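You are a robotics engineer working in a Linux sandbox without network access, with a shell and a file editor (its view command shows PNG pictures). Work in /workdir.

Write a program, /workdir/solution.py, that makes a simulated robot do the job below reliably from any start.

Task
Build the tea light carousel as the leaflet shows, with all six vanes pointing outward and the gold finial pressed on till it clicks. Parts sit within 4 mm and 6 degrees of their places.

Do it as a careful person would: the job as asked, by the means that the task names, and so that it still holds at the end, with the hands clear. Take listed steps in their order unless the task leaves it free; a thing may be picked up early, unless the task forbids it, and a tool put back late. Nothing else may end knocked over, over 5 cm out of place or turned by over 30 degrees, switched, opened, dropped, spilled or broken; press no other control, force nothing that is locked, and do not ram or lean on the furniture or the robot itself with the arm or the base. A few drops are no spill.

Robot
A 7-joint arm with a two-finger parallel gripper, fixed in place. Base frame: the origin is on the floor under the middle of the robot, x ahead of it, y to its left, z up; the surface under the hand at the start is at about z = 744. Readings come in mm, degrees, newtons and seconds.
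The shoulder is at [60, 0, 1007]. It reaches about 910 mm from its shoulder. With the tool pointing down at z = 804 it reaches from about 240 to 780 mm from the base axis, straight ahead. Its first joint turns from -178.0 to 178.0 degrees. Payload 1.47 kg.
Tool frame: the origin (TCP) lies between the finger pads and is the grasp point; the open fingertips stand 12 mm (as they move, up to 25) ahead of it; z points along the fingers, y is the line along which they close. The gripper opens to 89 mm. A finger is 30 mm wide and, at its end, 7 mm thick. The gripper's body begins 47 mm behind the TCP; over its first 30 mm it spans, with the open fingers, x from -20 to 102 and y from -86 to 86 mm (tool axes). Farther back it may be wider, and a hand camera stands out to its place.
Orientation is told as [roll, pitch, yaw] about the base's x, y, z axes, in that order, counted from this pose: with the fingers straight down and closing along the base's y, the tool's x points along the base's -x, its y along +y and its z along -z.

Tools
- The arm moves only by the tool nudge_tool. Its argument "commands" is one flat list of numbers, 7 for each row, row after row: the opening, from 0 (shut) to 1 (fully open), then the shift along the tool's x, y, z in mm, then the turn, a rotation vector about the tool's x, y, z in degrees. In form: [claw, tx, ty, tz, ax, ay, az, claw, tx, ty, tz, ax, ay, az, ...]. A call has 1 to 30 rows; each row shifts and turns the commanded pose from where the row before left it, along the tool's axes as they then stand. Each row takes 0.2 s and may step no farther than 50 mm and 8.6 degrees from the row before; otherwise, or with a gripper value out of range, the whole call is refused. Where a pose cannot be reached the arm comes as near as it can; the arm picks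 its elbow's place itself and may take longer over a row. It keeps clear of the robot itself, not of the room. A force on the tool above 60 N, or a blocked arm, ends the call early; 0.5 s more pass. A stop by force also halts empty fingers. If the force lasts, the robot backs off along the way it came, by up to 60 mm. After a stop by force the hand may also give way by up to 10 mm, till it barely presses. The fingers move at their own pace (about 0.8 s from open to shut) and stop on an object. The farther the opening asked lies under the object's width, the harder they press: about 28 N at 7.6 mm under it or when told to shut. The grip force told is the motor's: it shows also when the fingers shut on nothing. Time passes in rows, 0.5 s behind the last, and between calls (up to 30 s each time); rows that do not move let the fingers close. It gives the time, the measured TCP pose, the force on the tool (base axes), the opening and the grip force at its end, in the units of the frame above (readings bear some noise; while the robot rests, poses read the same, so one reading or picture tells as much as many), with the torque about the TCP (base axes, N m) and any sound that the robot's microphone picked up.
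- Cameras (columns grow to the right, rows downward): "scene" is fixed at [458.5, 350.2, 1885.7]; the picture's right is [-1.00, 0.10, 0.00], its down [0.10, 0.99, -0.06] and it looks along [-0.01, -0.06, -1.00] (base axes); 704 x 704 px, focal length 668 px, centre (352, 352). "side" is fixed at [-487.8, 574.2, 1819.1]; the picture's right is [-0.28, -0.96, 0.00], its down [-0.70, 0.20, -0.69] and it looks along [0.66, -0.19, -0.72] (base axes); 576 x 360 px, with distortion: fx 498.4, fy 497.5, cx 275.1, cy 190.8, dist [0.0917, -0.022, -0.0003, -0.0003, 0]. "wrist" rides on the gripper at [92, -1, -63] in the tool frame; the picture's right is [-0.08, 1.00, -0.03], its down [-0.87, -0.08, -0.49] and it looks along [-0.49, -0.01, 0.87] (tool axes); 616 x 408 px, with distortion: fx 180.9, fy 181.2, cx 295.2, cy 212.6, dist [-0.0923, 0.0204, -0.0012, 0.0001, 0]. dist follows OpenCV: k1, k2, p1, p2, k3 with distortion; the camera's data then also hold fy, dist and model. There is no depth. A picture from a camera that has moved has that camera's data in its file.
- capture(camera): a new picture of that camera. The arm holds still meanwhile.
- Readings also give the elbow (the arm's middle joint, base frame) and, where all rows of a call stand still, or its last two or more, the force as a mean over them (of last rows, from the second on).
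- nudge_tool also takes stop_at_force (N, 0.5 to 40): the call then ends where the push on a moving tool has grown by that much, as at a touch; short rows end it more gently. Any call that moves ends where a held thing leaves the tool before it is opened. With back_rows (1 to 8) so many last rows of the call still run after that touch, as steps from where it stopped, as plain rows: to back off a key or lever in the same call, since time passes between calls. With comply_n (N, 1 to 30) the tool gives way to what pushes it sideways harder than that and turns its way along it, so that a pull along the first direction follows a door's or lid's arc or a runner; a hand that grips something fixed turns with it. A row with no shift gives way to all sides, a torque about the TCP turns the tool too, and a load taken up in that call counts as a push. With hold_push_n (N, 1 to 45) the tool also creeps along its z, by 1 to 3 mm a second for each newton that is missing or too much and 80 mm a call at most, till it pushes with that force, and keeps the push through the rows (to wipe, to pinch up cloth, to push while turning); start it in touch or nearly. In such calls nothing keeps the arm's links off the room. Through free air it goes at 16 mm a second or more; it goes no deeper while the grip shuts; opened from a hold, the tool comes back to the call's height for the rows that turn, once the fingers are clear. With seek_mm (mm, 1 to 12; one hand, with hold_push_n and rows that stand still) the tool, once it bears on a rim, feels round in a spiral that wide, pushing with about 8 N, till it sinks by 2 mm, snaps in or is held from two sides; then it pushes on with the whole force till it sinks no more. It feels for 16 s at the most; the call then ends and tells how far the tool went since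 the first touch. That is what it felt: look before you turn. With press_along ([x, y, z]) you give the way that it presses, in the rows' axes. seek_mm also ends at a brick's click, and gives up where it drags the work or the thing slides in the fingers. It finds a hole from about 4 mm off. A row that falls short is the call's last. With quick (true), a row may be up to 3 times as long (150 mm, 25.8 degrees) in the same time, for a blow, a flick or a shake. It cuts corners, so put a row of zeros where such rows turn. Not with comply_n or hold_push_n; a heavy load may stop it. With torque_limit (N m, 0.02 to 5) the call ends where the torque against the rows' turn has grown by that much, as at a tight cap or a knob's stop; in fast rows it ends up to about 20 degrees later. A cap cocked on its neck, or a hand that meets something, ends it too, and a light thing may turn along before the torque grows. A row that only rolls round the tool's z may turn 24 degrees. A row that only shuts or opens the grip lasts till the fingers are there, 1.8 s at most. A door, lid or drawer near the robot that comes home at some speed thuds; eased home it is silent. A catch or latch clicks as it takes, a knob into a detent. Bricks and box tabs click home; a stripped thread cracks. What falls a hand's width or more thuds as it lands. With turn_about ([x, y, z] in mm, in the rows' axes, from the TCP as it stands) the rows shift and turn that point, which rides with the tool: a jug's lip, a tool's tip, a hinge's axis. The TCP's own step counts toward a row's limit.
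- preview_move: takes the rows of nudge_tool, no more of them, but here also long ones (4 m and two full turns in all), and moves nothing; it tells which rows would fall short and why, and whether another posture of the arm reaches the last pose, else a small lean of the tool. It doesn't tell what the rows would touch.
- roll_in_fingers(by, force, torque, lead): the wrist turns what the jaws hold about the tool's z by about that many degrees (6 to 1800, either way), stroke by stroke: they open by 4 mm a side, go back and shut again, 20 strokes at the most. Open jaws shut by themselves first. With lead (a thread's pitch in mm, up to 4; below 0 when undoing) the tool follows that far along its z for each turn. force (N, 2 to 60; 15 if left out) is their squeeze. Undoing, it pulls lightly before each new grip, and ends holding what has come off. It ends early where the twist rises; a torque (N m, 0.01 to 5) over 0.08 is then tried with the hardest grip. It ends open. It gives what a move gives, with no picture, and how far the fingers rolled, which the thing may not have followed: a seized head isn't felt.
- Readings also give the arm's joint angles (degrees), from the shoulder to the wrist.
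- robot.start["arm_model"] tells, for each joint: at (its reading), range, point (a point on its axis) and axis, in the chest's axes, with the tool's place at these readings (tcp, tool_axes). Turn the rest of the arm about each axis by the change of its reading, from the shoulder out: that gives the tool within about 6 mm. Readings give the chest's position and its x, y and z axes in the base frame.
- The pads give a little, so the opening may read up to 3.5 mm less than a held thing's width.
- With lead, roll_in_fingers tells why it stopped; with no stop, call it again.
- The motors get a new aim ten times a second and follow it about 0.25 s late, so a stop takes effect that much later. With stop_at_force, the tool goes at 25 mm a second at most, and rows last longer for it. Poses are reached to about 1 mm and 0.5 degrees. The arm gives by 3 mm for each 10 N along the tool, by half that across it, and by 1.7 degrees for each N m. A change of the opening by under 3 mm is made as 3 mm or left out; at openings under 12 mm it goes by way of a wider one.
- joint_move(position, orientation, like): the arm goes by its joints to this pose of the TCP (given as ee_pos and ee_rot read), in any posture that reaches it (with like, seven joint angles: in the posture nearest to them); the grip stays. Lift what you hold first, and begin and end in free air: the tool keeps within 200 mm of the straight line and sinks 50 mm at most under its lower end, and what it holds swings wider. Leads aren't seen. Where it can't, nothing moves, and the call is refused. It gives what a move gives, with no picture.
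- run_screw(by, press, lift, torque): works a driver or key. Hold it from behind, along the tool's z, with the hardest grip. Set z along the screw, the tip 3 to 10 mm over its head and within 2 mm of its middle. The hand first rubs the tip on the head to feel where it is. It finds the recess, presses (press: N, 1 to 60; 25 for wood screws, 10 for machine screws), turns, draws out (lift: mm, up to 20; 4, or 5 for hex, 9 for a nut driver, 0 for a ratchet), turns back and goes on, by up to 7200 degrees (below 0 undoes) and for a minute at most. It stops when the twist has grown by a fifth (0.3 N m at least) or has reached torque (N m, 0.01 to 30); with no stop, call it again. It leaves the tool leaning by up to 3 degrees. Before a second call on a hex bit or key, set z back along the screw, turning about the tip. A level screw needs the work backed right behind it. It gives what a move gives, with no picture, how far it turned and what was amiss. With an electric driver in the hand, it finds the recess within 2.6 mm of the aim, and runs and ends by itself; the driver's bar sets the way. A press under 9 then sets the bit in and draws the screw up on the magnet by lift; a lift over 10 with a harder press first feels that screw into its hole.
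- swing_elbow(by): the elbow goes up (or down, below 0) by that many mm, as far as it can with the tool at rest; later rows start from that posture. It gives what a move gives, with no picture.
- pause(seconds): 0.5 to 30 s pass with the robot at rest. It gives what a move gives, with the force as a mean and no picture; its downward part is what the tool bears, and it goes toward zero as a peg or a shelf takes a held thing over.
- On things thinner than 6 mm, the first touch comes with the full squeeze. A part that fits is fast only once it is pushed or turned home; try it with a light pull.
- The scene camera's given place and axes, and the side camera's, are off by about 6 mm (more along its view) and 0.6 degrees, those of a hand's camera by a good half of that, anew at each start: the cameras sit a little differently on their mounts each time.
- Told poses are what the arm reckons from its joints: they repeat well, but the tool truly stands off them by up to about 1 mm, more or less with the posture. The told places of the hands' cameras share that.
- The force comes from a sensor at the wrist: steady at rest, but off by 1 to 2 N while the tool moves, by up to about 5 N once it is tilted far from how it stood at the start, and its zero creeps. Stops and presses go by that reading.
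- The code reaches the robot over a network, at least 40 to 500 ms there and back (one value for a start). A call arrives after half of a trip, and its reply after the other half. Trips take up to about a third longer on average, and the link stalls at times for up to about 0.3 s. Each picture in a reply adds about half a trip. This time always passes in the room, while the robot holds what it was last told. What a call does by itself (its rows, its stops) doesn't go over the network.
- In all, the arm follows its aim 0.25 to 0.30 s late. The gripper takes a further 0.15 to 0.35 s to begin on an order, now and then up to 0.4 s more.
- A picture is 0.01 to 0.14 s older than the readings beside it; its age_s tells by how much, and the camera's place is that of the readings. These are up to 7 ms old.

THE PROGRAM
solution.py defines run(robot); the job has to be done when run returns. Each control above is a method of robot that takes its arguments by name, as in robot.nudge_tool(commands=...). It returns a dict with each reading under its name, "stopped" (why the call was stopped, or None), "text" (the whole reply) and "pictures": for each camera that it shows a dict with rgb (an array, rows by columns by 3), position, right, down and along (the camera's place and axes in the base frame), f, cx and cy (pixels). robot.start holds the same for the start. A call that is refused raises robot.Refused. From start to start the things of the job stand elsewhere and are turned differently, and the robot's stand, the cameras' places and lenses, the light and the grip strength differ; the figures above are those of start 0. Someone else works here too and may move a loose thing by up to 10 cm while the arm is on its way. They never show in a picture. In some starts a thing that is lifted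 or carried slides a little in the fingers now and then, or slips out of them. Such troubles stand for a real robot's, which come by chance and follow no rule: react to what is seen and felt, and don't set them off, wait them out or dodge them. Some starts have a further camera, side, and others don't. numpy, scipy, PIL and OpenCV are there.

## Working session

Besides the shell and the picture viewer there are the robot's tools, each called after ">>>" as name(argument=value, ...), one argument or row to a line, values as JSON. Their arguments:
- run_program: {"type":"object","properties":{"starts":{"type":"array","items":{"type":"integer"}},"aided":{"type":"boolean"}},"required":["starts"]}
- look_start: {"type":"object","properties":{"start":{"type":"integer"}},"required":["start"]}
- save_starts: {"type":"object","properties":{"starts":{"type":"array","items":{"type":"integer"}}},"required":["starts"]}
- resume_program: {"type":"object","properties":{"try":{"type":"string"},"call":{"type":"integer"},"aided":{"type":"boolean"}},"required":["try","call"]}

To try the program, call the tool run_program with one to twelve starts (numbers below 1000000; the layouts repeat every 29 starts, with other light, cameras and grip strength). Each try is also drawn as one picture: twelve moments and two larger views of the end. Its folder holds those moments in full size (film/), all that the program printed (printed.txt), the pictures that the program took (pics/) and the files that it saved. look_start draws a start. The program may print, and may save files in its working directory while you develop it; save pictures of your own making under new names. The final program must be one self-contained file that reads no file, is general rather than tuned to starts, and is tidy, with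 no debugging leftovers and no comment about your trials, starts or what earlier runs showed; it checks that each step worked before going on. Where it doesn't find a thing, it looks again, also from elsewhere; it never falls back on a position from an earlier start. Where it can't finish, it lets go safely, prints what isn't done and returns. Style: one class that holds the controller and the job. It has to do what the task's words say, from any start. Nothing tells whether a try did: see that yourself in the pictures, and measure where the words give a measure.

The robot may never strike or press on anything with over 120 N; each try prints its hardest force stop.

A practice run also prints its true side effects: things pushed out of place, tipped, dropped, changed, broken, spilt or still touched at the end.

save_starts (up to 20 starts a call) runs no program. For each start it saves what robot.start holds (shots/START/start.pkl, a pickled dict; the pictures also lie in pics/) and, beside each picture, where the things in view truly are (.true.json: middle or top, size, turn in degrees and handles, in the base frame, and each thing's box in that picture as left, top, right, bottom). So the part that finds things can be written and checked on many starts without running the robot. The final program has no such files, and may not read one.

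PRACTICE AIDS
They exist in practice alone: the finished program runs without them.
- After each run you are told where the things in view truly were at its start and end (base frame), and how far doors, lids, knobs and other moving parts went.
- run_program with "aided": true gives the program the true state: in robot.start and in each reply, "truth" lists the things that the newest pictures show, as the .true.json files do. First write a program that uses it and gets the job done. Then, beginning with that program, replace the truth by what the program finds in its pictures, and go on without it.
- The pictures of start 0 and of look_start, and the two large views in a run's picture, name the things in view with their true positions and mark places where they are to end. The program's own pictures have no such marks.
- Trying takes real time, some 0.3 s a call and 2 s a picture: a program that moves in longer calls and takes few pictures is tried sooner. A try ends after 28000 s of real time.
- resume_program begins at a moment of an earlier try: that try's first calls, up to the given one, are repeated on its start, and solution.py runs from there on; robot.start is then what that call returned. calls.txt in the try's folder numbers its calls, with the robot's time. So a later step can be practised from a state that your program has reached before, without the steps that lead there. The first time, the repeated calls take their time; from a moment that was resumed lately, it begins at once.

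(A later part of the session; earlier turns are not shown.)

```bash
cd /workdir && sed -n 1,520p solution.py
```

```text
"""Builds the tea light carousel: tea lights, spindle, turntable, trees, hub, finial and vanes.

The scene camera finds the things by their colours. The wrist camera then lays a model's edges on each part
before it is picked, while it is held and after it is let go. Parts are lowered into their seats by feel.
"""
import copy
import re
from collections import Counter, namedtuple
from contextlib import suppress
from functools import cached_property, lru_cache, partial
from itertools import islice, product

import cv2
import numpy as np
from scipy.optimize import least_squares
from scipy.spatial import ConvexHull, cKDTree
from scipy.spatial.transform import Rotation

UP = np.array([0.0, 0.0, 1.0])
FINGERS_DOWN = np.diag([-1.0, 1.0, -1.0])
FULL_OPENING = 88.8

# The robot's own mast, which the elbow has to keep away from.
MAST = np.array([-100.0, 165.0])

# The kit's measures in mm for a base of 224 mm, each from its part's own origin.
BASE_TOP, RING_TOP, SOCKET_TOP, RING_ORBIT = 19.7, 24.5, 49.5, 85.0
SPINDLE_FOOT, COLLAR_TOP, SHAFT_TOP, PIN_TOP, BLOCK_TOP = 34.0, 7.0, 141.6, 171.1, 40.0
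DISC_TOP, PEG_TOP, PEG_ORBIT = 5.9, 14.6, 35.0
HUB_TOP, HOLE_ORBIT, FINIAL_TOP, BALL_RADIUS = 15.8, 20.0, 44.9, 9.65
STEM_HALF, VANE_PEG = 5.9, 19.4

# Colour classes: mean and spread of log(R/G), log(B/G) and log(G), each taken against the table's.
WHITE = (0.22, 0.15, 0.75)
PAINTS = [
    ("table", (0.00, 0.00, 0.00), (0.06, 0.09, 0.25)),
    ("table", (0.04, -0.03, -0.45), (0.07, 0.11, 0.35)),
    ("green", (-0.47, -0.46, 0.00), (0.17, 0.19, 0.45)),
    ("red", (1.10, 0.18, -0.50), (0.22, 0.16, 0.42)),
    ("red", (0.72, 0.13, 0.05), (0.11, 0.12, 0.24)),
    ("wood", (0.37, -0.09, 0.55), (0.07, 0.10, 0.25)),
    ("wood", (0.43, -0.24, 0.15), (0.07, 0.11, 0.28)),
    ("brown", (0.50, 0.00, -0.45), (0.10, 0.13, 0.36)),
    ("brown", (0.41, 0.07, 0.00), (0.06, 0.08, 0.22)),
    ("gold", (0.45, -0.85, 0.20), (0.12, 0.35, 0.50)),
    ("white", WHITE, (0.05, 0.08, 0.28)),
    ("grey", (0.18, 0.15, -0.40), (0.07, 0.10, 0.70)),
]

ROUND = ("base", "turntable", "hub", "spindle", "tea light", "tree", "finial")
DISCS = ("hub", "tea light")
TALL = ("leaflet", "base", "block", "spindle")

# How far a thing may stray in x, y, z (mm) and about them (degrees), on the table or on other things.
SLIDING = (5, 5, 0.05, 0.02, 0.02, 5)
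LEANING = (5, 5, 5, 8, 8, 5)

# Openings against a part's width: to let go of it, and the steps in which to shut on a tea light's thin cup.
RELEASE, GENTLY = 5.0, np.array([1.0, -4.0, -7.0])

# Where a part is offered to its seat, in mm toward the camera and across; a new look precedes each group.
SEARCH = ([(0, 0)], [(0, 0), (1.3, 0), (-1.3, 0)], [(0, 1.3), (0, -1.3), (2.6, 0), (-2.6, 0)])

# How often one step is begun; a failure counts twice.
TRIES = 26

Fit = namedtuple("Fit", "pose support supports covariance")

# The tool's pose in the part's frame; short is how far above its seat the part has to be let go,
# and swing is how the part moves as the jaws shut on it.
Grasp = namedtuple("Grasp", "pose width opening short cost firm swing", defaults=[None])

# The leaflet's steps in their order: where each part sits on its bearer, and how deep it goes in.
Seat = namedtuple("Seat", "bearer height orbit depth")
STEPS = {
    "tea light": Seat("base", BASE_TOP, RING_ORBIT, RING_TOP - BASE_TOP),
    "spindle": Seat("base", BASE_TOP + SPINDLE_FOOT, 0, SOCKET_TOP - BASE_TOP),
    "turntable": Seat("spindle", COLLAR_TOP, 0, PIN_TOP - COLLAR_TOP),
    "tree": Seat("turntable", DISC_TOP, PEG_ORBIT, PEG_TOP - DISC_TOP),
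    "hub": Seat("spindle", SHAFT_TOP, 0, PIN_TOP - SHAFT_TOP),
    "finial": Seat("hub", HUB_TOP, 0, PIN_TOP - SHAFT_TOP - HUB_TOP),
    "vane": Seat("hub", HUB_TOP + STEM_HALF, HOLE_ORBIT, VANE_PEG - STEM_HALF),
}


class Trouble(Exception):
    """A step did not go as planned."""


# A picture that shows nothing of use can also end in an empty mask or a singular fit.
TROUBLES = (Trouble, ValueError, cv2.error)


def unit(v):
    return v / np.maximum(np.linalg.norm(v, axis=-1, keepdims=True), 1e-12)


def best(scored):
    """Of (score, anything) pairs, the one with the highest score."""
    return max(scored, key=lambda pair: pair[0])


def turn(vector):
    """Rotation matrix of a rotation vector in degrees."""
    return Rotation.from_rotvec(vector, degrees=True).as_matrix()


def turn_of(R):
    return Rotation.from_matrix(R).as_rotvec(degrees=True)


def rx(a):
    return turn([a, 0, 0])


def ry(a):
    return turn([0, a, 0])


def rz(a):
    return turn([0, 0, a])


def toward(azimuth):
    a = np.radians(azimuth)
    return np.stack([np.cos(a), np.sin(a), 0 * a], -1)


def azimuth_of(v):
    return float(np.degrees(np.arctan2(v[1], v[0])))


def wrap(angle, period=360.0):
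    return (angle + period / 2) % period - period / 2


def hand(azimuth, lean=0.0):
    """Fingers down with the camera toward the azimuth; a positive lean lowers the camera."""
    return rz(azimuth) @ np.diag([1.0, -1.0, -1.0]) @ ry(-lean)


class Pose:
    """A place and axes; poses chain with @."""

    def __init__(self, p=(0, 0, 0), R=None):
        self.p = np.array(p, float)
        self.R = np.eye(3) if R is None else np.array(R, float)

    def __matmul__(self, other):
        return Pose(self.p + self.R @ other.p, self.R @ other.R)

    def __call__(self, points):
        return np.asarray(points, float) @ self.R.T + self.p

    def inv(self):
        return Pose(-self.p @ self.R, self.R.T)

    def shifted(self, by):
        return Pose(self.p + by, self.R)

    def raised(self, by):
        return self.shifted(by * UP)

    def twisted(self, twist):
        """Shifted by twist[:3] and turned about its own place by twist[3:], in outer axes."""
        return Pose(self.p + twist[:3], turn(twist[3:]) @ self.R)


class Solid:
    """A convex body lofted through polygons, with points along its edges."""

    def __init__(self, rings, paint, pitch=2.0, mark=False):
        rings = np.array(rings, float)
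        self.rings, self.paint, self.pitch, self.mark = rings, paint, pitch, mark
        self.corners = rings.reshape(-1, 3)
        self.middle = middle = self.corners.mean(0)
        self.radius = np.linalg.norm(self.corners - middle, axis=1).max()
        after = np.roll(rings, -1, 1)

        def outward(normals, at):
            return unit(normals) * np.sign(((at - middle) * normals).sum(-1, keepdims=True))

        sides = outward(np.cross(after[1:] - rings[:-1], rings[1:] - after[:-1]), rings[:-1])
        ends = rings[[0, -1]]
        caps = outward(np.cross(ends, np.roll(ends, -1, 1)).sum(1), ends[:, 0])
        self.normals = np.vstack([sides.reshape(-1, 3), caps])
        self.offsets = (self.normals * np.vstack([rings[:-1].reshape(-1, 3), ends[:, 0]])).sum(1)
        tiers = np.concatenate([np.broadcast_to(caps[0], sides[:1].shape), sides,
                                np.broadcast_to(caps[1], sides[:1].shape)])
        around = np.stack([rings, after, tiers[:-1], tiers[1:]], 2)
        along = np.stack([rings[:-1], rings[1:], sides, np.roll(sides, 1, 1)], 2)
        if mark:
            edges = around[-1][:, [0, 1, 3, 3]]
        else:
            edges = np.vstack([around.reshape(-1, 4, 3), along.reshape(-1, 4, 3)])
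        counts = np.maximum(1, (np.linalg.norm(edges[:, 1] - edges[:, 0], axis=1) / pitch + 0.437).astype(int))
        share = np.concatenate([(np.arange(n) + 0.5) / n for n in counts])[:, None]
        a, b, left, right = np.repeat(edges, counts, 0).transpose(1, 0, 2)
        self.edges = np.stack([a + share * (b - a), unit(b - a), left, right], 1)

    def placed(self, pose):
        return Solid(pose(self.rings), self.paint, self.pitch, self.mark)

    def distance(self, points):
        return (points @ self.normals.T - self.offsets).max(-1)

    def hides(self, points, eye, grow):
        """Which points this body, grown by so much, hides from the eye."""
        start = points @ self.normals.T - self.offsets - grow
        slope = (eye - points) @ self.normals.T
        at = -start / np.where(np.abs(slope) < 1e-9, 1e-9, slope)
        enters = np.where(slope <= -1e-9, at, 0).max(1, initial=0)
        leaves = np.where(slope > -1e-9, at, 1).min(1, initial=1)
        return enters < leaves


def lathe(profile, paint, at=(0, 0), sides=None, **more):
    """A round body from (radius, height) pairs."""
    sides = sides or int(np.clip(10 * np.sqrt(max(r for r, _ in profile)) + 0.37, 16, 96))
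    circle = toward(np.arange(sides) * 360 / sides)
    return Solid([r * circle + [at[0], at[1], z] for r, z in profile], paint, **more)


def prism(outline, low, high, paint, **more):
    return Solid([[(x, y, z) for x, y in outline] for z in (low, high)], paint, **more)


def box(xs, ys, zs, paint, **more):
    return prism([(xs[0], ys[0]), (xs[1], ys[0]), (xs[1], ys[1]), (xs[0], ys[1])], *zs, paint, **more)


def round_hole(radius, z, at=(0, 0)):
    return lathe([(radius, z - 0.1), (radius, z)], "hole", at, mark=True)


def square_hole(x, half, z):
    return box((x - half, x + half), (-half, half), (z - 0.1, z), "hole", mark=True)


class Shape:
    """A union of convex bodies, with the rims of its holes as marks. Edges count up to span from its axis."""

    def __init__(self, parts, scale=1.0, creases=True, span=np.inf):
        self.parts = [Solid(s.rings * scale, s.paint, s.pitch * scale, s.mark) for s in parts]
        self.solids = [s for s in self.parts if not s.mark]
        edges = np.vstack([s.edges for s in self.parts])
        paints = np.concatenate([[s.paint] * len(s.edges) for s in self.parts])
        near = np.hypot(*edges[:, 0, :2].T) < span
        self.edges, self.paints = edges[near], paints[near]
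        fold = (self.edges[:, 2] * self.edges[:, 3]).sum(1)
        self.sharp = creases & (fold < 0.82) | (self.paints == "hole")
        self.corners = np.vstack([s.corners for s in self.solids])
        self.middle = (self.corners.min(0) + self.corners.max(0)) / 2
        self.radius = np.linalg.norm(self.corners - self.middle, axis=1).max()

    def hides(self, points, eye, grow):
        hidden, rays = np.zeros(len(points), bool), unit(points - eye)
        for solid in self.solids:
            to_middle = solid.middle - eye
            ask = ~hidden & (to_middle @ to_middle - (rays @ to_middle) ** 2 < (solid.radius + 2 * abs(grow)) ** 2)
            if ask.any():
                hidden[ask] = solid.hides(points[ask], eye, grow)
        return hidden

    def seen_edges(self, pose, view, blockers=(), among=True):
        """Indices of the edge points that show as lines in the view."""
        eye = pose.inv()(view.at)
        facing = ((eye - self.edges[:, :1]) * self.edges[:, 2:]).sum(2) > 0
        index = np.flatnonzero(among & np.where(self.sharp, facing.any(1), facing[:, 0] != facing[:, 1]))
        index = index[view.shows(pose(self.edges[index, 0]))]
        index = index[~self.hides(self.edges[index, 0], eye, -0.12)]
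        for shape, place in blockers:
            local = place.inv()
            index = index[~shape.hides((local @ pose)(self.edges[index, 0]), local(view.at), 1.2)]
        return index


def ball_profile(radius, z):
    return [(max(radius * np.cos(a), 0.05), z + radius * np.sin(a)) for a in np.radians(np.arange(-90, 91, 15))]


def resting(z=0.0, pitch=0.0, roll=0.0):
    return Pose([0, 0, z], ry(pitch) @ rx(roll))


class Kind:
    """One sort of thing: its shape, its main colour and the ways in which it can lie, or lean on something.

    period is the turn about its own z that leaves it unchanged, 0 for any turn."""

    def __init__(self, name, scale, parts, paint, count=1, period=0, rests=(resting(),), face=None):
        self.name, self.paint, self.count, self.period = name, paint, count, period
        self.shape = Shape(parts, scale)
        self.rests = [Pose(rest.p * scale, rest.R) for rest in rests]
        slants = product((-15, 30), (-30, 150)) if name == "vane" else product((20, 45, 70), [0])
        self.slants = [self.grounded(resting(0, pitch, roll)) for pitch, roll in slants]
        painted = Shape(face, scale).solids if face else [s for s in self.shape.solids if s.paint == paint]
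        self.patches = [np.vstack([s.corners, s.edges[::7, 0]]) for s in painted]

    def face(self, pose):
        """The convex patches, as points, that show the thing's colour. A tea light is bright only where it faces up."""
        if self.name != "tea light":
            return self.patches
        heights = self.shape.corners @ (np.sign(pose.R[2, 2]) * UP if abs(pose.R[2, 2]) > 0.4 else pose.R[2])
        return [self.shape.corners[heights > heights.max() - 2.5]]

    def grounded(self, pose):
        return pose.raised(-pose(self.shape.corners)[:, 2].min())

    def centred(self, rest):
        """A way of lying, with the thing's middle over the origin."""
        return rest.shifted(-rest(self.shape.middle) * [1, 1, 0])

    def yaws(self, rest, spot):
        """The turns that are worth trying for one that lies at a spot."""
        if self.name == "leaflet":
            return azimuth_of(spot) + np.arange(-70, 71, 10)
        if rest.R[2, 2] < 0.9999:
            return np.arange(0, 360, 10)
        return [0] if self.name in ROUND else np.arange(0, self.period, 10)


def make_kinds(scale):
    """The kit and the things around it, in mm for a base of 224 mm."""
    quarters = toward(np.arange(0, 360, 90))
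    base = [lathe([(112, 0), (112, 16.5), (109.3, 19.7)], "red"),
            lathe([(9, 19.7), (9, SOCKET_TOP)], "gold"), round_hole(5.95, SOCKET_TOP)]
    for at in RING_ORBIT * quarters:
        base += [lathe([(23.05, 19.7), (23.05, 24.5)], "gold", at), round_hole(20.6, 24.5, at)]
    spindle = [lathe([(3, -SPINDLE_FOOT), (4, 2 - SPINDLE_FOOT), (4, 0)], "gold"), lathe([(12, 0), (12, COLLAR_TOP)], "wood"),
               lathe([(7, COLLAR_TOP), (7, SHAFT_TOP - 2), (6, SHAFT_TOP)], "wood", pitch=3),
               lathe([(3.9, SHAFT_TOP), (3.9, PIN_TOP - 2), (2.9, PIN_TOP)], "gold")]
    turntable = [lathe([(48.9, 0), (48.9, DISC_TOP)], "white"), lathe([(13, DISC_TOP), (13, 27.7)], "white"),
                 round_hole(7.5, 27.7)]
    turntable += [lathe([(2.9, DISC_TOP), (2.9, PEG_TOP - 1), (2.3, PEG_TOP)], "wood", at)
                  for at in PEG_ORBIT * quarters]
    tree = [lathe([(10.95, 0), (10.95, 16)], "wood"), lathe([(10.65, 16), (6, 29.7)], "green"),
            lathe([(8.9, 29.7), (3.95, 43.7)], "green"), lathe([(6.8, 43.7), (0.6, 58)], "green")]
    hub = [lathe([(28.5, 0), (28.5, HUB_TOP)], "red")]
    hub += [square_hole(HOLE_ORBIT, half, z).placed(Pose(R=rz(a)))
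            for a in range(0, 360, 60) for half, z in ((4.65, HUB_TOP), (3.5, HUB_TOP - 1.3))]
    finial = [lathe([(9.95, 0), (9.95, 24), (5.4, 26.8)], "gold"), lathe(ball_profile(BALL_RADIUS, FINIAL_TOP - BALL_RADIUS), "gold")]
    square = np.array([(-1, -1, 0), (1, -1, 0), (1, 1, 0), (-1, 1, 0)])
    blade = [(31.4, -9), (88.1, -22.8), (100, -14.9), (100, 14.9), (88.1, 22.8), (31.4, 9)]
    vane = [box((-4.9, 37.1), (-5.4, 5.4), (-STEM_HALF, STEM_HALF), "wood"),
            Solid([half * square - z * UP for half, z in ((2.3, VANE_PEG), (3, VANE_PEG - 1), (3, STEM_HALF))], "wood"),
            prism(blade, -1, 1, "wood").placed(Pose(R=rx(30)))]
    leaflet, sheet = ([Solid([[(0, y, 0), (156, y, 257), (x, y, z)] for y in (-212, 212)], "white", pitch=10)]
                      for x, z in ((290, 0), (157, 256)))
    kinds = [
        Kind("leaflet", 1.0, leaflet, "white", period=360, face=sheet),
        Kind("base", scale, base, "red", period=90),
        Kind("rack", scale, [box((-150, 150), (-22, 22), (-13, 13), "brown", pitch=4)], "brown", period=180,
             rests=(resting(13), resting(22, roll=90))),
        Kind("block", scale, [box((-35.5, 35.5), (-35.5, 35.5), (0, BLOCK_TOP), "brown")], "brown", period=90),
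        Kind("turntable", scale, turntable, "white", period=90),
        Kind("hub", scale, hub, "red", period=60, rests=(resting(), resting(28.5, 90))),
        Kind("spindle", scale, spindle, "wood", rests=(resting(BLOCK_TOP), resting(12.2, 92.1))),
        Kind("vane", scale, vane, "wood", 6, 360,
             (resting(18.6, 10, -29), resting(16.6, 7.4, -41), resting(32, 2), resting(6.5, -7.4, -80),
              resting(7.2, 0, 165.3), resting(7.7, 0, 133))),
        Kind("tea light", scale, [lathe([(18.95, 0), (18.95, 15.4)], "white")], "white", 4,
             rests=(resting(), resting(18.95, 90))),
        Kind("tree", scale, tree, "green", 4, rests=(resting(), resting(13.1, 98.4))),
        Kind("finial", scale, finial, "gold", rests=(resting(9.95, 90), resting())),
    ]
    return {kind.name: kind for kind in kinds}


def tip_ahead(opening):
    """How far the fingertips stand ahead of the TCP; they swing on 55 mm links."""
    return np.sqrt(55**2 - (opening / 2 - 9) ** 2) - 29.9


@lru_cache(maxsize=None)
def gripper_shape(opening):
    """Fingers, links and body in the tool frame."""
    half, tip = opening / 2, tip_ahead(opening)
    swing = np.arcsin((half - 9) / 55) + np.radians(26.5)
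    inner = [(half + 1, tip - 41), (half + 15, tip - 41), (half + 16, tip - 50), (27, -77), (13, -77)]
    outer = [(half + 15, tip - 42), (half + 31, tip - 56), (35 + 58 * np.sin(swing), 58 * np.cos(swing) - 91), (38, -96)]
    parts = []
    for side in (1, -1):
        parts += [box((-15, 15), (side * half, side * (half + 6.5)), (tip - 41, tip), "pad"),
                  box((-8, 8), (side * (half + 6), side * (half + 13)), (tip - 44, tip - 12), "grey")]
        parts += [Solid([[(x, side * y, z) for y, z in outline] for x in (-width, width)], "grey")
                  for outline, width in ((inner, 15), (outer, 7))]
    parts.append(Solid([[(-x, -52, z), (x, -52, z), (x, 52, z), (-x, 52, z)] for x, z in ((21, -45), (38, -150))], "white"))
    parts.append(box((-56, -28), (-27, 27), (-122, -80), "grey"))
    return Shape(parts)


def skin(solids, pitch=7.0):
    """Points all over the surfaces of convex bodies."""
    points = []
    for solid in solids:
        spans = [np.arange(lo + 0.5, hi, pitch) for lo, hi in zip(solid.corners.min(0), solid.corners.max(0))]
        grid = np.stack(np.meshgrid(*spans), -1).reshape(-1, 3)
        depth = grid @ solid.normals.T - solid.offsets
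        nearest, depth = depth.argmax(1), depth.max(1)
        shell = (depth < 0) & (depth > -pitch)
        creases = solid.edges[(solid.edges[:, 2] * solid.edges[:, 3]).sum(1) < 0.82, 0]
        points += [(grid - depth[:, None] * solid.normals[nearest])[shell], solid.corners, creases[::3]]
    return np.vstack(points)


def round_grasps(name, scale, upright):
    """Grasps across a round part whose axis has that upward share, with the tool leaning in the part's x-z plane.

    Those off the middle of the pads, or less deep, only serve to fetch the part from a tight spot."""
    radius, low, along, play = {"tea light": (18.95, 5.6, 13, 12), "spindle": (7, 114, 100, 14),
                                "turntable": (13, 7.6, 16, 12), "tree": (10.95, 2.8, 7, 10),
                                "hub": (28.5, 3.5, 13, 10), "finial": (9.95, 6, 10, 10)}[name]
    width, grasps, lying, inverted = 2 * radius * scale, [], abs(upright) < 0.7, upright <= -0.7
    leans = ((45, 53, 61, 75, 90, 105, 120) if lying else (52, 58, 64) if inverted else (34, 40) if name == "turntable"
             else (0, 10, 18, 26, 34))
    for lean, (aside, back) in product(sorted({*leans, *np.negative(leans)}), ((0, 0), (10, 0), (-10, 0), (0, 4.5))):
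        R, usual = hand(0, lean), not (aside or back)
        reach, sink = 15 * np.abs(R[[0, 2], 0])
        if lying:
            tip = [np.sign(lean) * max(reach + 2.2 - width / 2, -9), 0, along * scale]
        else:
            beyond = 9 if inverted else 0 if aside else 1 if name == "turntable" else 5
            tip = [-np.sign(lean) * beyond, 0, low * scale + sink]
        short = max(1.2 * (name == "tea light"), 1.8 + sink - tip[2])
        pose = Pose(tip, R) @ Pose([aside, 0, -tip_ahead(width) - min(back, radius - 5.5)])
        grasps.append(Grasp(resting(HUB_TOP * scale, 180) @ pose if inverted else pose, width, width + (play if usual else 7), short,
                            (100 / lean if inverted else lean / 45) ** 2 + 0.2 * (lean < 0) + 5 * (not usual), usual and abs(lean) < 65 and not inverted))
    return grasps


def vane_grasps(shape):
    """Grasps on a vane's stem or peg that miss the rest of it.

    The firm ones lie on the stem's flats, from above. From below, only those that lean far can turn the vane over."""
    stem, peg, blade = skin(shape.solids[:1], 1.0), skin(shape.solids[1:2], 1.0), skin(shape.solids[2:], 2.0)
    neck, grasps = blade[:, 0].min(), []
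    ways = [*product((0, 180), (0, 6, 12), range(-40, 41, 10), (-1, 0.5, 2, 3.5), [neck - 17.5]),
            *product((0, 180), (20, 30, 42), range(-30, 31, 10), (2, 3.5, 5, 6.5), (neck - 17.5, neck - 13)),
            *product((0, 180), (52, 62, 70, 80), range(-30, 31, 10), (-0.5, 1, 2.5, 4, 5.5), (neck - 17.5, neck - 11.5)),
            *product([0], (180, 187), (-48, -55, -62), range(-13, -7), [neck - 10]),
            *product((0, 180), [180], range(-30, 31, 15), range(-6, 3, 2), [neck - 17.5]),
            *product((90, 270), range(135, 226, 15), [0], (-7.5, -9), [0])]
    for side, roll, lean, depth, along in ways:
        part, rest, askew = (peg, stem, 0) if side % 180 else (stem, np.vstack([peg, blade]), abs(wrap(roll, 90)))
        tip = Pose(R=rx(roll)) @ Pose([along, 0, -depth], hand(side, lean))
        part, rest = tip.inv()(part), tip.inv()(rest)
        width, slack = np.ptp(part[:, 1]), 1.5 if askew > 15 else 0
        held = part[(np.abs(part[:, 0]) < 15) & (part[:, 2] < -2.2 * slack), 1]
        area = min((held > width / 2 - 1.5).sum(), (held < 1.5 - width / 2).sum())
        in_the_way = (np.abs(rest[:, 0]) < 16.5) & (rest[:, 2] < 0.5) & (np.abs(rest[:, 1]) > width / 2 + slack)
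        if area > (45 if slack else 28) and not in_the_way.any():
            cost = 300 / area + 0.06 * askew + (lean / 35) ** 2 + (side > 0) + 20 * (roll > 90 and lean > -45)
            firm = roll < 15 and area > 90
            grasps.append(Grasp(tip @ Pose(-tip_ahead(width) * UP), width, width + 7, 0, cost, firm))
    return grasps


def swinging_grasps(shape, pose):
    """Grasps with level jaws aslant across a lying vane's stem, for where the hand cannot come in line with it."""
    points, spot, grasps = pose(shape.edges[:, 0]), pose([7, 0, 0]), []

    def span(tip):
        x, y, z = tip.inv()(points).T
        return np.percentile(y[(np.abs(x) < 17) & (z < 1)], [0, 100])

    for side, swing, lean, deepest in product((0, 180), range(-45, 46, 15), range(-45, 46, 15), (3, 6)):
        sin, cos = abs(np.sin(np.radians(lean))), np.cos(np.radians(lean))
        depth = np.clip(spot[2] - points[:, 2].min() - 2, 3, deepest + 12 * sin)
        inward = min(depth / max(2 * sin, 1e-6), 15)
        in_line, aslant = (Pose(spot, hand(azimuth_of(pose.R[:, 0]) + side + turned, lean))
                           @ Pose([np.sign(lean) * (inward - 15), 0, (depth - inward * sin) / cos]) for turned in (0, swing))
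        in_line, aslant = (tip @ Pose([0, span(tip).mean(), 0]) for tip in (in_line, aslant))
        width, opening = np.ptp(span(in_line)), np.ptp(span(aslant)) + 8
        if opening < 72:
            grasps.append(Grasp(pose.inv() @ aslant @ Pose(-tip_ahead(width) * UP), width, opening, 0,
                                28 - deepest + abs(swing) / 10 + (lean / 35) ** 2, False, pose.inv() @ aslant @ in_line.inv() @ pose))
    return grasps


def squared(vane):
    """A vane's pose in the tool frame once the pads have turned its stem flat between them."""
    flat, pivot = np.abs(vane.R[1]).argmax(), vane([14, 0, 0])
    swing = np.cross(vane.R[:, flat] * np.sign(vane.R[1, flat]), [0, 1, 0])
    return Pose(pivot * [1, 0, 1], turn(unit(swing) * np.degrees(np.arcsin(np.linalg.norm(swing))))) @ vane.shifted(-pivot)


class Thing:
    """A thing on the table. Once built in, it has a bearer and a slot on it."""

    def __init__(self, kind, pose):
        self.kind, self.name = kind, kind.name
        self.seen_close = False
        self.bearer = self.slot = None
        self.riders = []
        self.pose = pose
        self.move_to(pose)

    def move_to(self, pose):
        """Takes the riders along, and notes the room that the thing and all that is under it take up."""
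        for rider in self.riders:
            rider.move_to(pose @ self.pose.inv() @ rider.pose)
        self.pose, self.middle, self.columns = pose, pose(self.kind.shape.middle), []
        for solid in self.kind.shape.solids:
            corners = pose(solid.corners)
            corners = np.vstack([corners, corners - 400 * UP])
            faces = np.unique(ConvexHull(corners).equations.round(5), axis=0)
            self.columns.append((corners.min(0), corners.max(0), faces))

    def with_riders(self):
        """The shape of the thing together with what sits on it."""
        riders = [solid.placed(self.pose.inv() @ rider.pose) for rider in self.riders for solid in rider.kind.shape.solids]
        return Shape(self.kind.shape.parts + riders, span=self.kind.shape.radius + 20)

    def distance(self, points, margins, far):
        """The least distance of points, each less its margin, as long as it is under far."""
        near = np.hypot(*(points - self.middle)[:, :2].T) < self.kind.shape.radius + margins + far
        points, margins, least = points[near], margins[near], far
        for low, high, faces in self.columns if near.any() else ():
            outside = np.maximum(low - points, points - high).max(1)
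```

```bash
cd /workdir && sed -n 520,1060p solution.py
```

```text
            outside = np.maximum(low - points, points - high).max(1)
            near = outside < margins + least
            if near.any():
                gaps = np.maximum((points[near] @ faces[:, :3].T + faces[:, 3]).max(1), outside[near])
                least = min(least, (gaps - margins[near]).min())
        return least


class Arm:
    """Kinematics of the arm, batched over postures."""

    def __init__(self, start):
        model = start["arm_model"]
        points = np.array(model["point"] + [model["tcp"]], float)
        axes = unit(np.array(model["axis"], float))
        tool = np.array(model["tool_axes"], float).T
        for j, angle in enumerate(model["at"]):
            back = turn(-angle * axes[j])
            points[j + 1:] = (points[j + 1:] - points[j]) @ back.T + points[j]
            axes[j + 1:] = axes[j + 1:] @ back.T
            tool = back @ tool
        self.shoulder = points[0] + np.array(start["chest position"], float)
        self.links = np.diff(points, axis=0)
        self.axes = axes
        self.cross = np.array([np.cross(np.eye(3), a) for a in axes])
        self.tool = Rotation.from_matrix(tool).as_matrix()
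        self.low, self.high = np.array(model["range"], float).T

    def forward(self, q):
        """Joint points (the TCP last), joint axes and tool axes for postures q."""
        a = np.radians(np.atleast_2d(q))
        R = np.broadcast_to(np.eye(3), (len(a), 3, 3))
        points, axes = [np.broadcast_to(self.shoulder, (len(a), 3))], []
        for j, K in enumerate(self.cross):
            axes.append(R @ self.axes[j])
            s, c = np.sin(a[:, j, None, None]), np.cos(a[:, j, None, None])
            R = R @ (np.eye(3) + s * K + (1 - c) * (K @ K))
            points.append(points[-1] + R @ self.links[j])
        return np.stack(points, 1), np.stack(axes, 1), R @ self.tool

    def balls(self, q):
        """Centres and radii of balls that cover the arm from the shoulder to the flange."""
        points, axes, R = (each[0] for each in self.forward(q))
        elbow, wrist = points[3], points[5]
        forearm = wrist + axes[4] * ((elbow - wrist) @ axes[4])
        stretches = [(self.shoulder, elbow, 5, 90), (forearm, wrist, 8, 68), (wrist, wrist, 1, 78),
                     (points[7] - 175 * R[:, 2], points[7] - 265 * R[:, 2], 4, 52)]
        return (np.vstack([np.linspace(a, b, n) for a, b, n, _ in stretches]),
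                np.concatenate([np.full(n, radius) for _, _, n, radius in stretches]))

    def seed(self, p, R):
        """An elbow-up posture near each pose."""
        wrist = p - 247 * R[:, :, 2] - self.shoulder
        heading = np.arctan2(wrist[:, 1], wrist[:, 0])
        ahead = np.stack([np.cos(heading), np.sin(heading), 0 * heading], 1)
        pitch = np.arctan2((R[:, :, 2] * ahead).sum(1), -R[:, 2, 2])
        r = np.hypot(wrist[:, 0], wrist[:, 1]) - 76 * np.cos(pitch)
        h = wrist[:, 2] - 76 * np.sin(pitch)
        d = np.clip(np.hypot(r, h), 120, 640)
        upper, fore = 297.7, 351.2
        q = np.zeros((len(p), 7))
        q[:, 0] = np.degrees(heading)
        q[:, 1] = np.degrees(np.arctan2(r, h) - np.arccos((upper**2 + d**2 - fore**2) / (2 * upper * d))) - 10.2
        q[:, 3] = 202.9 - np.degrees(np.arccos((upper**2 + fore**2 - d**2) / (2 * upper * fore)))
        q[:, 5] = 180 - np.degrees(pitch) - q[:, 1] - q[:, 3]
        rest = self.forward(q)[2].transpose(0, 2, 1) @ R
        q[:, 6] = np.degrees(np.arctan2(rest[:, 1, 0] - rest[:, 0, 1], rest[:, 0, 0] + rest[:, 1, 1]))
        return q

    def solve(self, p, R, q=None):
        """Postures for the poses, and how awkward each is (inf where out of reach)."""
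        p, R = np.reshape(p, (-1, 3)).astype(float), np.reshape(R, (-1, 3, 3))
        q = self.seed(p, R) if q is None else np.array(np.broadcast_to(q, (len(p), 7)), float)
        low, high = self.low + 10, self.high - 10
        low[[3, 5]] = 36, 5
        ease = np.tile([1, 1, 0.35, 1, 1, 1, 1.0], (len(q), 1))
        for _ in range(22):
            q = np.clip(q, low, high)
            points, axes, now = self.forward(q)
            J = np.concatenate([np.cross(axes, points[:, -1:] - points[:, :-1]) / 300, axes], 2).transpose(0, 2, 1)
            miss = np.concatenate([(p - points[:, -1]) / 300,
                                   Rotation.from_matrix(R @ now.transpose(0, 2, 1)).as_rotvec()], 1)
            free = ease
            for _ in range(2):
                W = J * free[:, None]
                step = np.linalg.solve(W @ J.transpose(0, 2, 1) + 1e-3 * np.eye(6), miss[..., None])
                step = (W.transpose(0, 2, 1) @ step)[..., 0]
                free = ease * ~((q <= low) & (step < 0) | (q >= high) & (step > 0))
            q = q + np.degrees(step) / np.maximum(1, np.abs(step).max(1, keepdims=True) / 0.3)
        q = np.clip(q, low, high)
        nimble = np.linalg.svd(J, compute_uv=False)[:, -1]
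        awkward = (0.1 / nimble) ** 2 + (q[:, 2] / 50) ** 2 + (q[:, 4] / 100) ** 2 + (q[:, 6] / 160) ** 6
        awkward += (np.maximum(195 - np.hypot(*(points[:, 3, :2] - MAST).T), 0) / 25) ** 2
        stretched = (np.maximum(62 - q[:, 3], 0) / 12) ** 2
        return q, np.where((np.abs(miss).max(1) < 2e-3) & (awkward < 4), awkward + stretched, np.inf)


def sample(image, pixels):
    """Bilinear values of an image at pixels of any array shape."""
    flat = np.asarray(pixels, np.float32).reshape(-1, 2)
    padded = np.zeros((-(-max(len(flat), 1) // 1024) * 1024, 2), np.float32)
    padded[:len(flat)] = flat
    values = cv2.remap(image, padded.reshape(-1, 1024, 2), None, cv2.INTER_LINEAR, borderMode=cv2.BORDER_REPLICATE)
    return values.reshape(len(padded), -1)[:len(flat)].reshape(np.shape(pixels)[:-1] + image.shape[2:])


def crop(image, corner, size):
    """A window of an image, with zeros beyond its border."""
    shift = np.array([[1, 0, -corner[0]], [0, 1, -corner[1]]], float)
    return cv2.warpAffine(image, shift, (int(size[0]), int(size[1])), flags=cv2.INTER_NEAREST)


def grown(mask, by):
    return cv2.dilate(mask.astype(np.uint8), cv2.getStructuringElement(cv2.MORPH_ELLIPSE, (2 * by + 1,) * 2)) > 0


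class View:
    """One picture with its camera; the columns of R are right, down and along.

    tint is how far the colours of all things, taken against the table's, are from the usual ones."""

    def __init__(self, picture, tint=0.0):
        self.rgb, self.tint = np.asarray(picture["rgb"], np.float32), tint
        self.size = np.array(self.rgb.shape[1::-1])
        self.at = np.array(picture["position"], float)
        self.R = Rotation.from_matrix(np.stack([picture[k] for k in ("right", "down", "along")], 1)).as_matrix()
        self.f = np.array([picture["f"], picture.get("fy", picture["f"])], float)
        self.centre = np.array([picture["cx"], picture["cy"]], float) - 0.5
        self.dist = np.array(picture.get("dist", np.zeros(5)), float)
        radii = np.linspace(0, 3, 301)
        bent = radii * (1 + radii**2 * (self.dist[0] + radii**2 * (self.dist[1] + radii**2 * self.dist[4])))
        sound = np.cumprod((np.gradient(bent, radii) > 0.3) & (bent < 0.9 * self.size.max() / self.f[0])) > 0
        self.widest = radii[sound][-1]
        self.robot = []

    def moved(self, pose):
        other = copy.copy(self)
        other.at, other.R = pose.p, pose.R
        return other

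    @property
    def pose(self):
        return Pose(self.at, self.R)

    def behind(self, blockers):
        """The same picture with more that stands in the way."""
        other = copy.copy(self)
        other.robot = [*self.robot, *blockers]
        return other

    def within(self, frame):
        """The same picture with everything told in another frame."""
        other = self.moved(frame.inv() @ self.pose)
        other.robot = [(shape, frame.inv() @ pose) for shape, pose in self.robot]
        return other

    def project(self, points):
        c = (points - self.at) @ self.R
        depth = np.maximum(c[..., 2], np.hypot(c[..., 0], c[..., 1]) / 6 + 1e-6)
        x, y = c[..., 0] / depth, c[..., 1] / depth
        k1, k2, p1, p2, k3 = self.dist
        r2 = np.minimum(x * x + y * y, self.widest**2)
        k = 1 + r2 * (k1 + r2 * (k2 + r2 * k3))
        bent = np.stack([x * k + 2 * p1 * x * y + p2 * (r2 + 2 * x * x),
                         y * k + p1 * (r2 + 2 * y * y) + 2 * p2 * x * y], -1)
        return bent * self.f + self.centre

    def rays(self, pixels):
        bent = ((np.asarray(pixels, float) - self.centre) / self.f).reshape(-1, 1, 2)
        xy = cv2.undistortPointsIter(bent, np.eye(3), self.dist, None, None, (cv2.TERM_CRITERIA_COUNT, 20, 0))[:, 0]
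        return unit(np.c_[xy, np.ones(len(xy))] @ self.R.T)

    def on_level(self, pixels, z):
        """Where the pixels' rays come down to a height; far away for those that do not."""
        rays = self.rays(pixels)
        return self.at + rays * (abs(self.at[2] - z) / np.maximum(-rays[:, 2:], 1e-3))

    def shows(self, points, border=4):
        pixels = self.project(points)
        ahead = (points - self.at) @ self.R[:, 2] > 8
        return ahead & ((pixels >= border) & (pixels < self.size - 1 - border)).all(-1)

    def pixels_per_mm(self, point):
        return self.f[0] / max((point - self.at) @ self.R[:, 2], 40)

    @cached_property
    def tones(self):
        """Each pixel's colour, taken against the table's."""
        logs = np.log(cv2.GaussianBlur(self.rgb, (0, 0), 0.7) + 4)
        tones = np.dstack([logs[..., 0] - logs[..., 1], logs[..., 2] - logs[..., 1], logs[..., 1]])
        some = tones[::3, ::3].reshape(-1, 3)
        green = some[(some[:, 0] + 0.35 * some[:, 1] < -0.11) & (some[:, 1] > -0.55) & (some[:, 2] > 3.4)]
        return tones - (np.median(green, 0) if len(green) > 200 else np.float32([-0.18, -0.25, 4.45]))

    @cached_property
    def paints(self):
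        """For each colour class, how likely each pixel is of it. Gold and wood count partly as each other,
        and a sheen on brown counts with it."""
        tones, odds = self.tones, {}
        for name, mean, spread in PAINTS:
            mean = np.float32(mean) + np.float32(0 if name == "table" else self.tint)
            away = (((tones - mean) / np.float32(spread)) ** 2).sum(2)
            odds[name] = odds.get(name, 0) + (1 + away / 12) ** -7.5 / np.float32(np.prod(spread))
        odds["white"] += 1e3 * (self.rgb.min(2) > 232)
        total = sum(odds.values()) + 1e-12
        paints = {name: odd / total for name, odd in odds.items()}
        near_gold = np.clip(4 * cv2.GaussianBlur(paints["gold"], (0, 0), 2.5), 0.6, 1)
        near_brown = np.minimum(1, 4 * cv2.GaussianBlur(paints["brown"], (0, 0), 6))
        paints["brown"] += (paints["wood"] + paints["white"]) * near_brown * np.clip((0.5 - tones[..., 2]) / 0.15, 0, 1)
        paints["gold"], paints["wood"] = paints["gold"] + paints["wood"] * near_gold, paints["wood"] + 0.7 * paints["gold"]
        return paints

    def measure_tint(self):
        """The tint, as the leaflet and the other white things show it."""
        white = self.tones[(self.paints["white"] > 0.5) & self.table_mask() & (self.rgb.max(2) < 245)]
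        return 0.85 * (np.median(white, 0) - WHITE) if len(white) > 200 else 0.0

    def painted(self, paint):
        """The picture with nothing in it but one colour's patches."""
        other = copy.copy(self)
        other.rgb = np.dstack([200 * (self.paints[paint] > 0.3)] * 3).astype(np.float32)
        other.rgb = cv2.GaussianBlur(cv2.morphologyEx(other.rgb, cv2.MORPH_CLOSE, np.ones((9, 9))), (0, 0), 1)
        return other

    def table_mask(self):
        felt = cv2.morphologyEx((self.paints["table"] > 0.5).astype(np.uint8), cv2.MORPH_OPEN, np.ones((9, 9)))
        _, labels, stats, _ = cv2.connectedComponentsWithStats(felt)
        areas, mask = stats[1:, cv2.CC_STAT_AREA], np.zeros_like(felt)
        if len(areas):
            large = np.isin(labels, 1 + np.flatnonzero(areas > 0.1 * areas.max()))
            cv2.fillConvexPoly(mask, cv2.convexHull(cv2.findNonZero(large.astype(np.uint8))), 1)
        return mask > 0

    def balls_mask(self, centres, radii):
        mask = np.zeros(self.size[::-1], np.uint8)
        for centre, radius in zip(centres, radii):
            cv2.circle(mask, self.project(centre).astype(int).tolist(), int(radius * self.pixels_per_mm(centre)), 1, -1)
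        return mask > 0

    def outline(self, bodies, pose, pad=0):
        """The mask of convex bodies, given by their points, and the pixel of its corner."""
        hulls = [np.clip(self.project(pose(points)), -200, self.size + 200) for points in bodies]
        corner = np.floor(np.vstack(hulls).min(0)).astype(int) - pad
        size = np.ceil(np.vstack(hulls).max(0)).astype(int) + pad + 1 - corner
        fine = np.zeros(3 * size[::-1], np.uint8)
        for hull in hulls:
            cv2.fillConvexPoly(fine, cv2.convexHull(np.round(3 * (hull - corner) + 1).astype(np.int32)), 1)
        return fine[1::3, 1::3] > 0, corner

    def covered_by(self, solids, pose, grow):
        bodies = [np.vstack([solid.corners, solid.edges[::5, 0]]) for solid in solids]
        bodies = [points[unit(pose(points) - self.at) @ self.R[:, 2] > 0.15] for points in bodies]
        if not any(map(len, bodies)):
            return np.zeros(self.size[::-1], bool)
        mask, corner = self.outline(filter(len, bodies), pose, grow)
        return crop(grown(mask, grow).astype(np.uint8), -corner, self.size) > 0

    def gripper_mask(self, grow):
        shape, pose = self.robot[0]
        return self.covered_by(shape.solids, pose, grow)

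    def share(self, kind, pose, hidden, paint=None):
        """The share of a thing's outline that has its colour, or another; nan where the place does not show."""
        mask, corner = self.outline(kind.face(pose), pose)
        shown = mask & (crop((~hidden).astype(np.uint8), corner, mask.shape[::-1]) > 0)
        painted = crop(self.paints[paint or kind.paint], corner, mask.shape[::-1])
        return painted[shown].mean() if shown.sum() > 0.5 * mask.sum() else np.nan

    def lacks(self, thing, hidden, least):
        """Whether a thing has left its place: a part's colour is missing there, or the table shows in another's."""
        if thing.name in STEPS:
            return self.share(thing.kind, thing.pose, hidden) < least
        return 1 - self.share(thing.kind, thing.pose, hidden, "table") < least + 0.2

    def is_plain(self, solid, pose):
        """Whether the picture is smooth where a small body ought to show; None if that is out of sight."""
        logs = np.log(self.rgb.mean(2) + 4)
        detail = np.abs(cv2.GaussianBlur(logs, (0, 0), 0.9) - cv2.GaussianBlur(logs, (0, 0), 2.0))
        mask = self.covered_by([solid], pose, 0)
        shown = mask & ~self.gripper_mask(4)
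        return detail[shown].max() < 0.033 if shown.sum() > 0.9 * mask.sum() else None

    def slide(self, kind, pose, likeness, reach):
        """Slides a thing on its level to where its colour fills its outline best; gives the score too."""
        middle = pose(np.vstack(kind.face(pose)).mean(0))
        zoom = self.pixels_per_mm(middle)
        rim, reach = int(np.clip(4 * zoom, 2, 6)), int(np.ceil(reach * zoom))
        mask, corner = self.outline(kind.face(pose), pose, rim)
        ring = grown(mask, rim) & ~mask
        kernel = (mask / max(mask.sum(), 1) - 0.7 * ring / max(ring.sum(), 1)).astype(np.float32)
        window = crop(likeness, corner - reach, np.array(mask.shape[::-1]) + 2 * reach)
        _, score, _, best = cv2.minMaxLoc(cv2.matchTemplate(window, kernel, cv2.TM_CCORR))
        pixel = self.project(middle)
        before, after = self.on_level([pixel, pixel + best - reach], middle[2])
        return score, pose.shifted((after - before) * [1, 1, 0])

    def match_edges(self, points, tangents, reach):
        """For model edge points: the picture's nearest edge as an offset along a normal, a weight, a polarity."""
        pixels = self.project(points)
        along = unit(self.project(points + 0.2 * tangents) - pixels)
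        across = along[:, ::-1] * [1, -1]
        span = np.ceil(2 * reach + 1.5)
        steps = np.arange(-span, span + 0.1, 0.5)
        grid = (pixels[:, None, None] + steps[:, None, None] * across[:, None, None]
                + np.array([-1.0, 0, 1])[:, None] * along[:, None, None])
        colours = sample(self.rgb, grid).mean(2)
        change = colours[:, 2:] - colours[:, :-2]
        grey = change.mean(2)
        slope = np.sqrt(grey**2 + 2 * ((change - grey[..., None]) ** 2).sum(2))
        steps, before, here, after = steps[2:-2], slope[:, :-2], slope[:, 1:-1], slope[:, 2:]
        merit = np.where((here >= before) & (here > after), here / (here + 15), 0) * np.exp(-0.5 * (steps / reach) ** 2)
        peak = np.arange(len(points)), merit.argmax(1)
        a, b, c = before[peak], here[peak], after[peak]
        offset = steps[peak[1]] + 0.25 * np.clip((c - a) / np.maximum(2 * b - a - c, 1e-6), -1, 1)
        weight = np.clip((b - 3) / 9, 0, 1) * (merit[peak] > 0)
        pairs = cKDTree(pixels).query_pairs(4.0, output_type="ndarray")
        i, j = pairs.T
        apart = np.abs(((pixels[i] - pixels[j]) * across[i]).sum(1))
        alone = np.ones(len(points))
        alone[pairs[(np.abs((along[i] * along[j]).sum(1)) > 0.9) & (apart > 0.8) & (apart < 2.8)]] = 0.3
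        return offset, across, weight, alone, grey[:, 1:-1][peak] / np.maximum(b, 1e-6)

    def edge_motion(self, points, across, pivot):
        """Pixels that edge points move along their normals for a twist of their body."""
        pixels = self.project(points)
        pull = np.stack([((self.project(points + 0.01 * e) - pixels) * across).sum(1) / 0.01 for e in np.eye(3)], 1)
        return np.hstack([pull, np.radians(np.cross(points - pivot, pull))])

    def best_turn(self, kind, pose, blockers, shape=None):
        """The turn of a round thing about its axis at which its holes, pegs, rings or, in its shape, riders show."""
        shape, period, scores = shape or kind.shape, 360 if shape else kind.period, []
        angles = np.arange(-period / 2, period / 2, 2.5)
        for turned in (pose @ Pose(R=rz(angle)) for angle in angles):
            index = shape.seen_edges(turned, self, [*self.robot, *blockers], shape.paints != kind.paint)
            if len(index) < 12:
                scores.append(0)
                continue
            offset, _, weight, _, _ = self.match_edges(turned(shape.edges[index, 0]), shape.edges[index, 1] @ turned.R.T, 1.5)
            scores.append((weight * np.exp(-((offset / 1.5) ** 2))).sum() / (len(index) + 10))
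        return pose @ Pose(R=rz(angles[np.argmax(scores - np.abs(angles) / 5000)]))

    def search(self, kind, likeness, level):
        """Scored poses for a kind of thing at the patches of its colour, the best for each patch and way of lying."""
        count, labels, stats, middles = cv2.connectedComponentsWithStats((likeness > 0.5).astype(np.uint8))
        found = []
        for stat, middle in zip(stats[1:], middles[1:]):
            for rest in kind.rests if stat[cv2.CC_STAT_AREA] >= 12 else ():
                centre = rest(max(kind.face(rest), key=lambda points: np.ptp(points, axis=0).sum()).mean(0))
                spot = self.on_level([middle], level + centre[2])[0]
                if np.linalg.norm(spot - self.at) > 2500:
                    continue

                def lying(yaw):
                    return Pose(spot, rz(yaw)) @ rest.shifted(-centre)

                if not 0.3 < stat[cv2.CC_STAT_AREA] / max(self.outline(kind.face(rest), lying(0))[0].sum(), 1) < 5:
                    continue
                yaws = kind.yaws(rest, spot)
                tries = [self.slide(kind, lying(yaw), likeness, 4 + 0.4 * kind.shape.radius) for yaw in yaws]
                pose = best(tries)[1]
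                pivot = pose(kind.shape.middle)
                turns = [Pose(pivot, rz(a)) @ pose.shifted(-pivot) for a in ([0] if len(yaws) == 1 else range(-6, 7, 2))]
                found.append(best(self.slide(kind, p, likeness, 8) for p in turns))
        return found


def fit(views, shape, pose, spread, blockers=(), prior=None, reaches=(3, 2, 1.5, 1, 1)):
    """Lays a shape's edges on those in the pictures.

    spread is how far each twist may stray from the prior, or a matrix whose columns are such twists.
    The support is the share of the edges that the pictures bear out; supports tells it for each."""
    prior, stiffness = prior or pose, 25 * np.eye(7)
    spread = np.diag(spread) if np.ndim(spread) == 1 else spread
    stiffness[:6, :6] = np.linalg.inv(spread @ spread.T)
    for step, reach in enumerate(reaches):
        if step % 2 == 0:
            seen = [shape.seen_edges(pose, view, [*view.robot, *blockers]) for view in views]
        information = stiffness.copy()
        pull = -stiffness @ np.r_[pose.p - prior.p, turn_of(pose.R @ prior.R.T), 0]
        borne, expected = np.zeros(len(views)), np.full(len(views), 5.0)
        for number, (view, index) in enumerate(zip(views, seen)):
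            if len(index) < 12:
                continue
            points = pose(shape.edges[index, 0])
            offset, across, weight, alone, polarity = view.match_edges(points, shape.edges[index, 1] @ pose.R.T, reach)
            borne[number] = (alone * weight * np.exp(-((offset / 0.8) ** 2))).sum()
            expected[number] += alone.sum()
            weight = alone * weight / (1 + (offset / (0.6 * reach)) ** 2) ** 2
            weight *= 4 * min(1, 80 / max(weight.sum(), 1))
            J = np.c_[view.edge_motion(points, across, pose.p), polarity]
            information += J.T @ (J * weight[:, None])
            pull += J.T @ (weight * offset)
        pose = pose.twisted(np.linalg.solve(information, pull)[:6])
    return Fit(pose, borne.sum() / expected.sum(), borne / expected, np.linalg.inv(information)[:6, :6])


def above(pose, height):
    """A tool pose drawn back as nearly upward as its pads can slide off a thing."""
    return pose.shifted(height * unit(UP - pose.R[2, 1] * pose.R[:, 1]))


def beside(pose, ahead, across):
    """A tool pose shifted on its level, toward its camera and along the way its fingers close."""
    side = unit(pose.R[:, 1] * [1, 1, 0])
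    return pose.shifted(ahead * np.cross(UP, side) + across * side)


def apart(a, b):
    """Distance and angle between two poses."""
    return np.linalg.norm(a.p - b.p), np.linalg.norm(turn_of(a.R.T @ b.R))


def between(a, b, shift, angle=8.0):
    """Poses on the straight way from a to b, at most so far apart; the last one is b."""
    distance, swing = np.linalg.norm(b.p - a.p), turn_of(a.R.T @ b.R)
    count = int(np.ceil(max(1, distance / shift, np.linalg.norm(swing) / angle)))
    return [Pose(a.p + (b.p - a.p) * k / count, a.R @ turn(swing * k / count)) for k in range(1, count + 1)]


class Carousel:
    """The controller and the job."""

    def __init__(self, robot):
        self.robot, self.arm = robot, Arm(robot.start)
        self.note(robot.start)
        self.aim, self.opening = self.tool, FULL_OPENING
        self.camera = self.tool.inv() @ View(robot.start["pictures"]["wrist"]).pose
        self.mounts = {"wrist": Pose(), "scene": Pose()}
        self.tint = View(robot.start["pictures"]["scene"]).measure_tint()
        self.scale, self.level = 0.97, 744.0
        self.kinds = make_kinds(self.scale)
        self.things, self.table = [], None
        self.held = self.in_hand = self.grasp = self.hold = None
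        self.calibrated = self.clicked = self.finished = False
        self.mirages, self.failures, self.chance = [], 0, np.random.default_rng(0)

    # ---- Moving ----

    def note(self, reply):
        R = Rotation.from_euler("xyz", reply["ee_rot"], degrees=True).as_matrix() @ FINGERS_DOWN
        self.reply, self.tool = reply, Pose(reply["ee_pos"], R)
        self.joints, self.width = np.array(reply["joint angles"], float), reply["gripper_width"]
        if re.search(r"heard:.*(snap|click)", reply["text"]):
            self.clicked |= any(finial.bearer or finial is self.held for finial in self.all("finial"))

    def follow(self, path, **options):
        """Takes the tool through poses, a row for each. Tells whether it got to the last."""
        for first in range(0, len(path), 30):
            rows = []
            for pose in path[first:first + 30]:
                step = self.aim.inv() @ pose
                rows += [np.clip(self.opening / FULL_OPENING, 0, 1), *step.p, *turn_of(step.R)]
                self.aim = pose
            try:
                self.note(self.robot.nudge_tool(commands=[float(v) for v in rows], **options))
            except self.robot.Refused as refusal:
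                self.aim = self.tool
                raise Trouble(f"a move was refused ({refusal})") from refusal
            distance, angle = apart(self.aim, self.tool)
            if self.reply["stopped"] or distance > 6 or angle > 3:
                self.aim = self.tool
                return False
        return True

    def rest(self, rows=2):
        self.follow([self.aim] * rows)

    def glide(self, *waypoints, pace=45.0, exactly=True):
        """Moves through free air and comes to rest."""
        if all(max(apart(self.aim, waypoint)) < 0.05 for waypoint in waypoints):
            return
        path = [self.aim]
        for waypoint in waypoints:
            path += between(path[-1], waypoint, pace)
        arrived, stopped = self.follow(path[1:] + path[-1:] * 2), self.reply["stopped"]
        self.check_hold()
        if stopped or exactly and not arrived:
            raise Trouble(f"the arm did not get through ({stopped or 'out of reach'})")
        self.aim = self.aim.twisted(0.4 * np.r_[self.tool.p - self.aim.p, turn_of(self.tool.R @ self.aim.R.T)])

    def feel(self, *legs, force=4.0):
        """Moves along (pose, mm per row) legs until the tool touches. Tells whether the way was free."""
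        path = [self.aim]
        for pose, pace in legs:
            path += between(path[-1], pose, pace)
        free = self.follow(path[1:], stop_at_force=force)
        self.check_hold()
        return free

    def set_fingers(self, opening):
        self.opening = opening
        self.rest(1)

    def check_hold(self):
        """Notices when the held part is gone. The grip also slackens briefly in a slide, so a doubt is read again."""
        for _ in range(3):
            if not self.held or self.reply["grip_force"] > 0.9 and self.width > 0.4 * self.grasp.width:
                return
            self.rest(3)
        lost, self.held = self.held, None
        self.things.remove(lost)
        raise Trouble(f"the {lost.name} left the fingers")

    def route(self, goal):
        """Three clear legs to a goal: up, across as low as can be, and down. From a tight spot it steps aside first."""
        (posture,), (awkward,) = self.arm.solve(goal.p, goal.R)

        def no_worse(leg):
            gap = self.least_gap(*leg[0])
            return self.is_clear(leg, min(gap - 0.5, 0.4 * gap, 5))

        for aside in (0 * UP, *(50 * toward(np.arange(0, 360, 45)))) if np.isfinite(awkward) else ():
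            step = [(self.aim, self.joints), *self.straight(self.aim, self.aim.shifted(aside))]
            for height in (0, 110, 150, 190, 230, 270, 310, 370, 440, 510) if no_worse(step) else ():
                up, down = self.rise(*step[-1], height), self.rise(goal, posture, height)
                across = self.sweep(up[-1][1], down[-1][1])
                if self.is_clear(across, 20) and no_worse(up) and no_worse(down):
                    return up, across, down
        raise Trouble("no clear way was found")

    def travel(self, goal):
        """Goes to a pose by a clear way. A load is carried gently, in rows."""
        up, across, down = self.route(goal)
        lead, rows = [pose for pose, _ in up], across[2::2]
        length = int(np.ceil(len(rows) / np.ceil(len(rows) / 15)))
        for first in range(0, len(rows), length):
            leg = rows[first:first + length]
            by_joints = length > 4 and not self.held
            self.glide(*lead, *[pose for pose, _ in leg if not by_joints], exactly=False)
            if not self.take_posture(*leg[-1]):
                self.glide(*[pose for pose, _ in (leg if by_joints else leg[-1:])])
            lead = []
        self.glide(*[pose for pose, _ in down[-2:0:-1]], goal)

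    def straight(self, start, end):
        """Tool poses and postures on a short straight way near the tool; none if it leaves the reach."""
        way = between(start, end, 12)
        postures, awkward = self.arm.solve([pose.p for pose in way], [pose.R for pose in way], self.joints)
        return list(zip(way, postures)) if np.isfinite(awkward[len(way) // 2:]).all() else []

    def take_posture(self, pose, posture):
```

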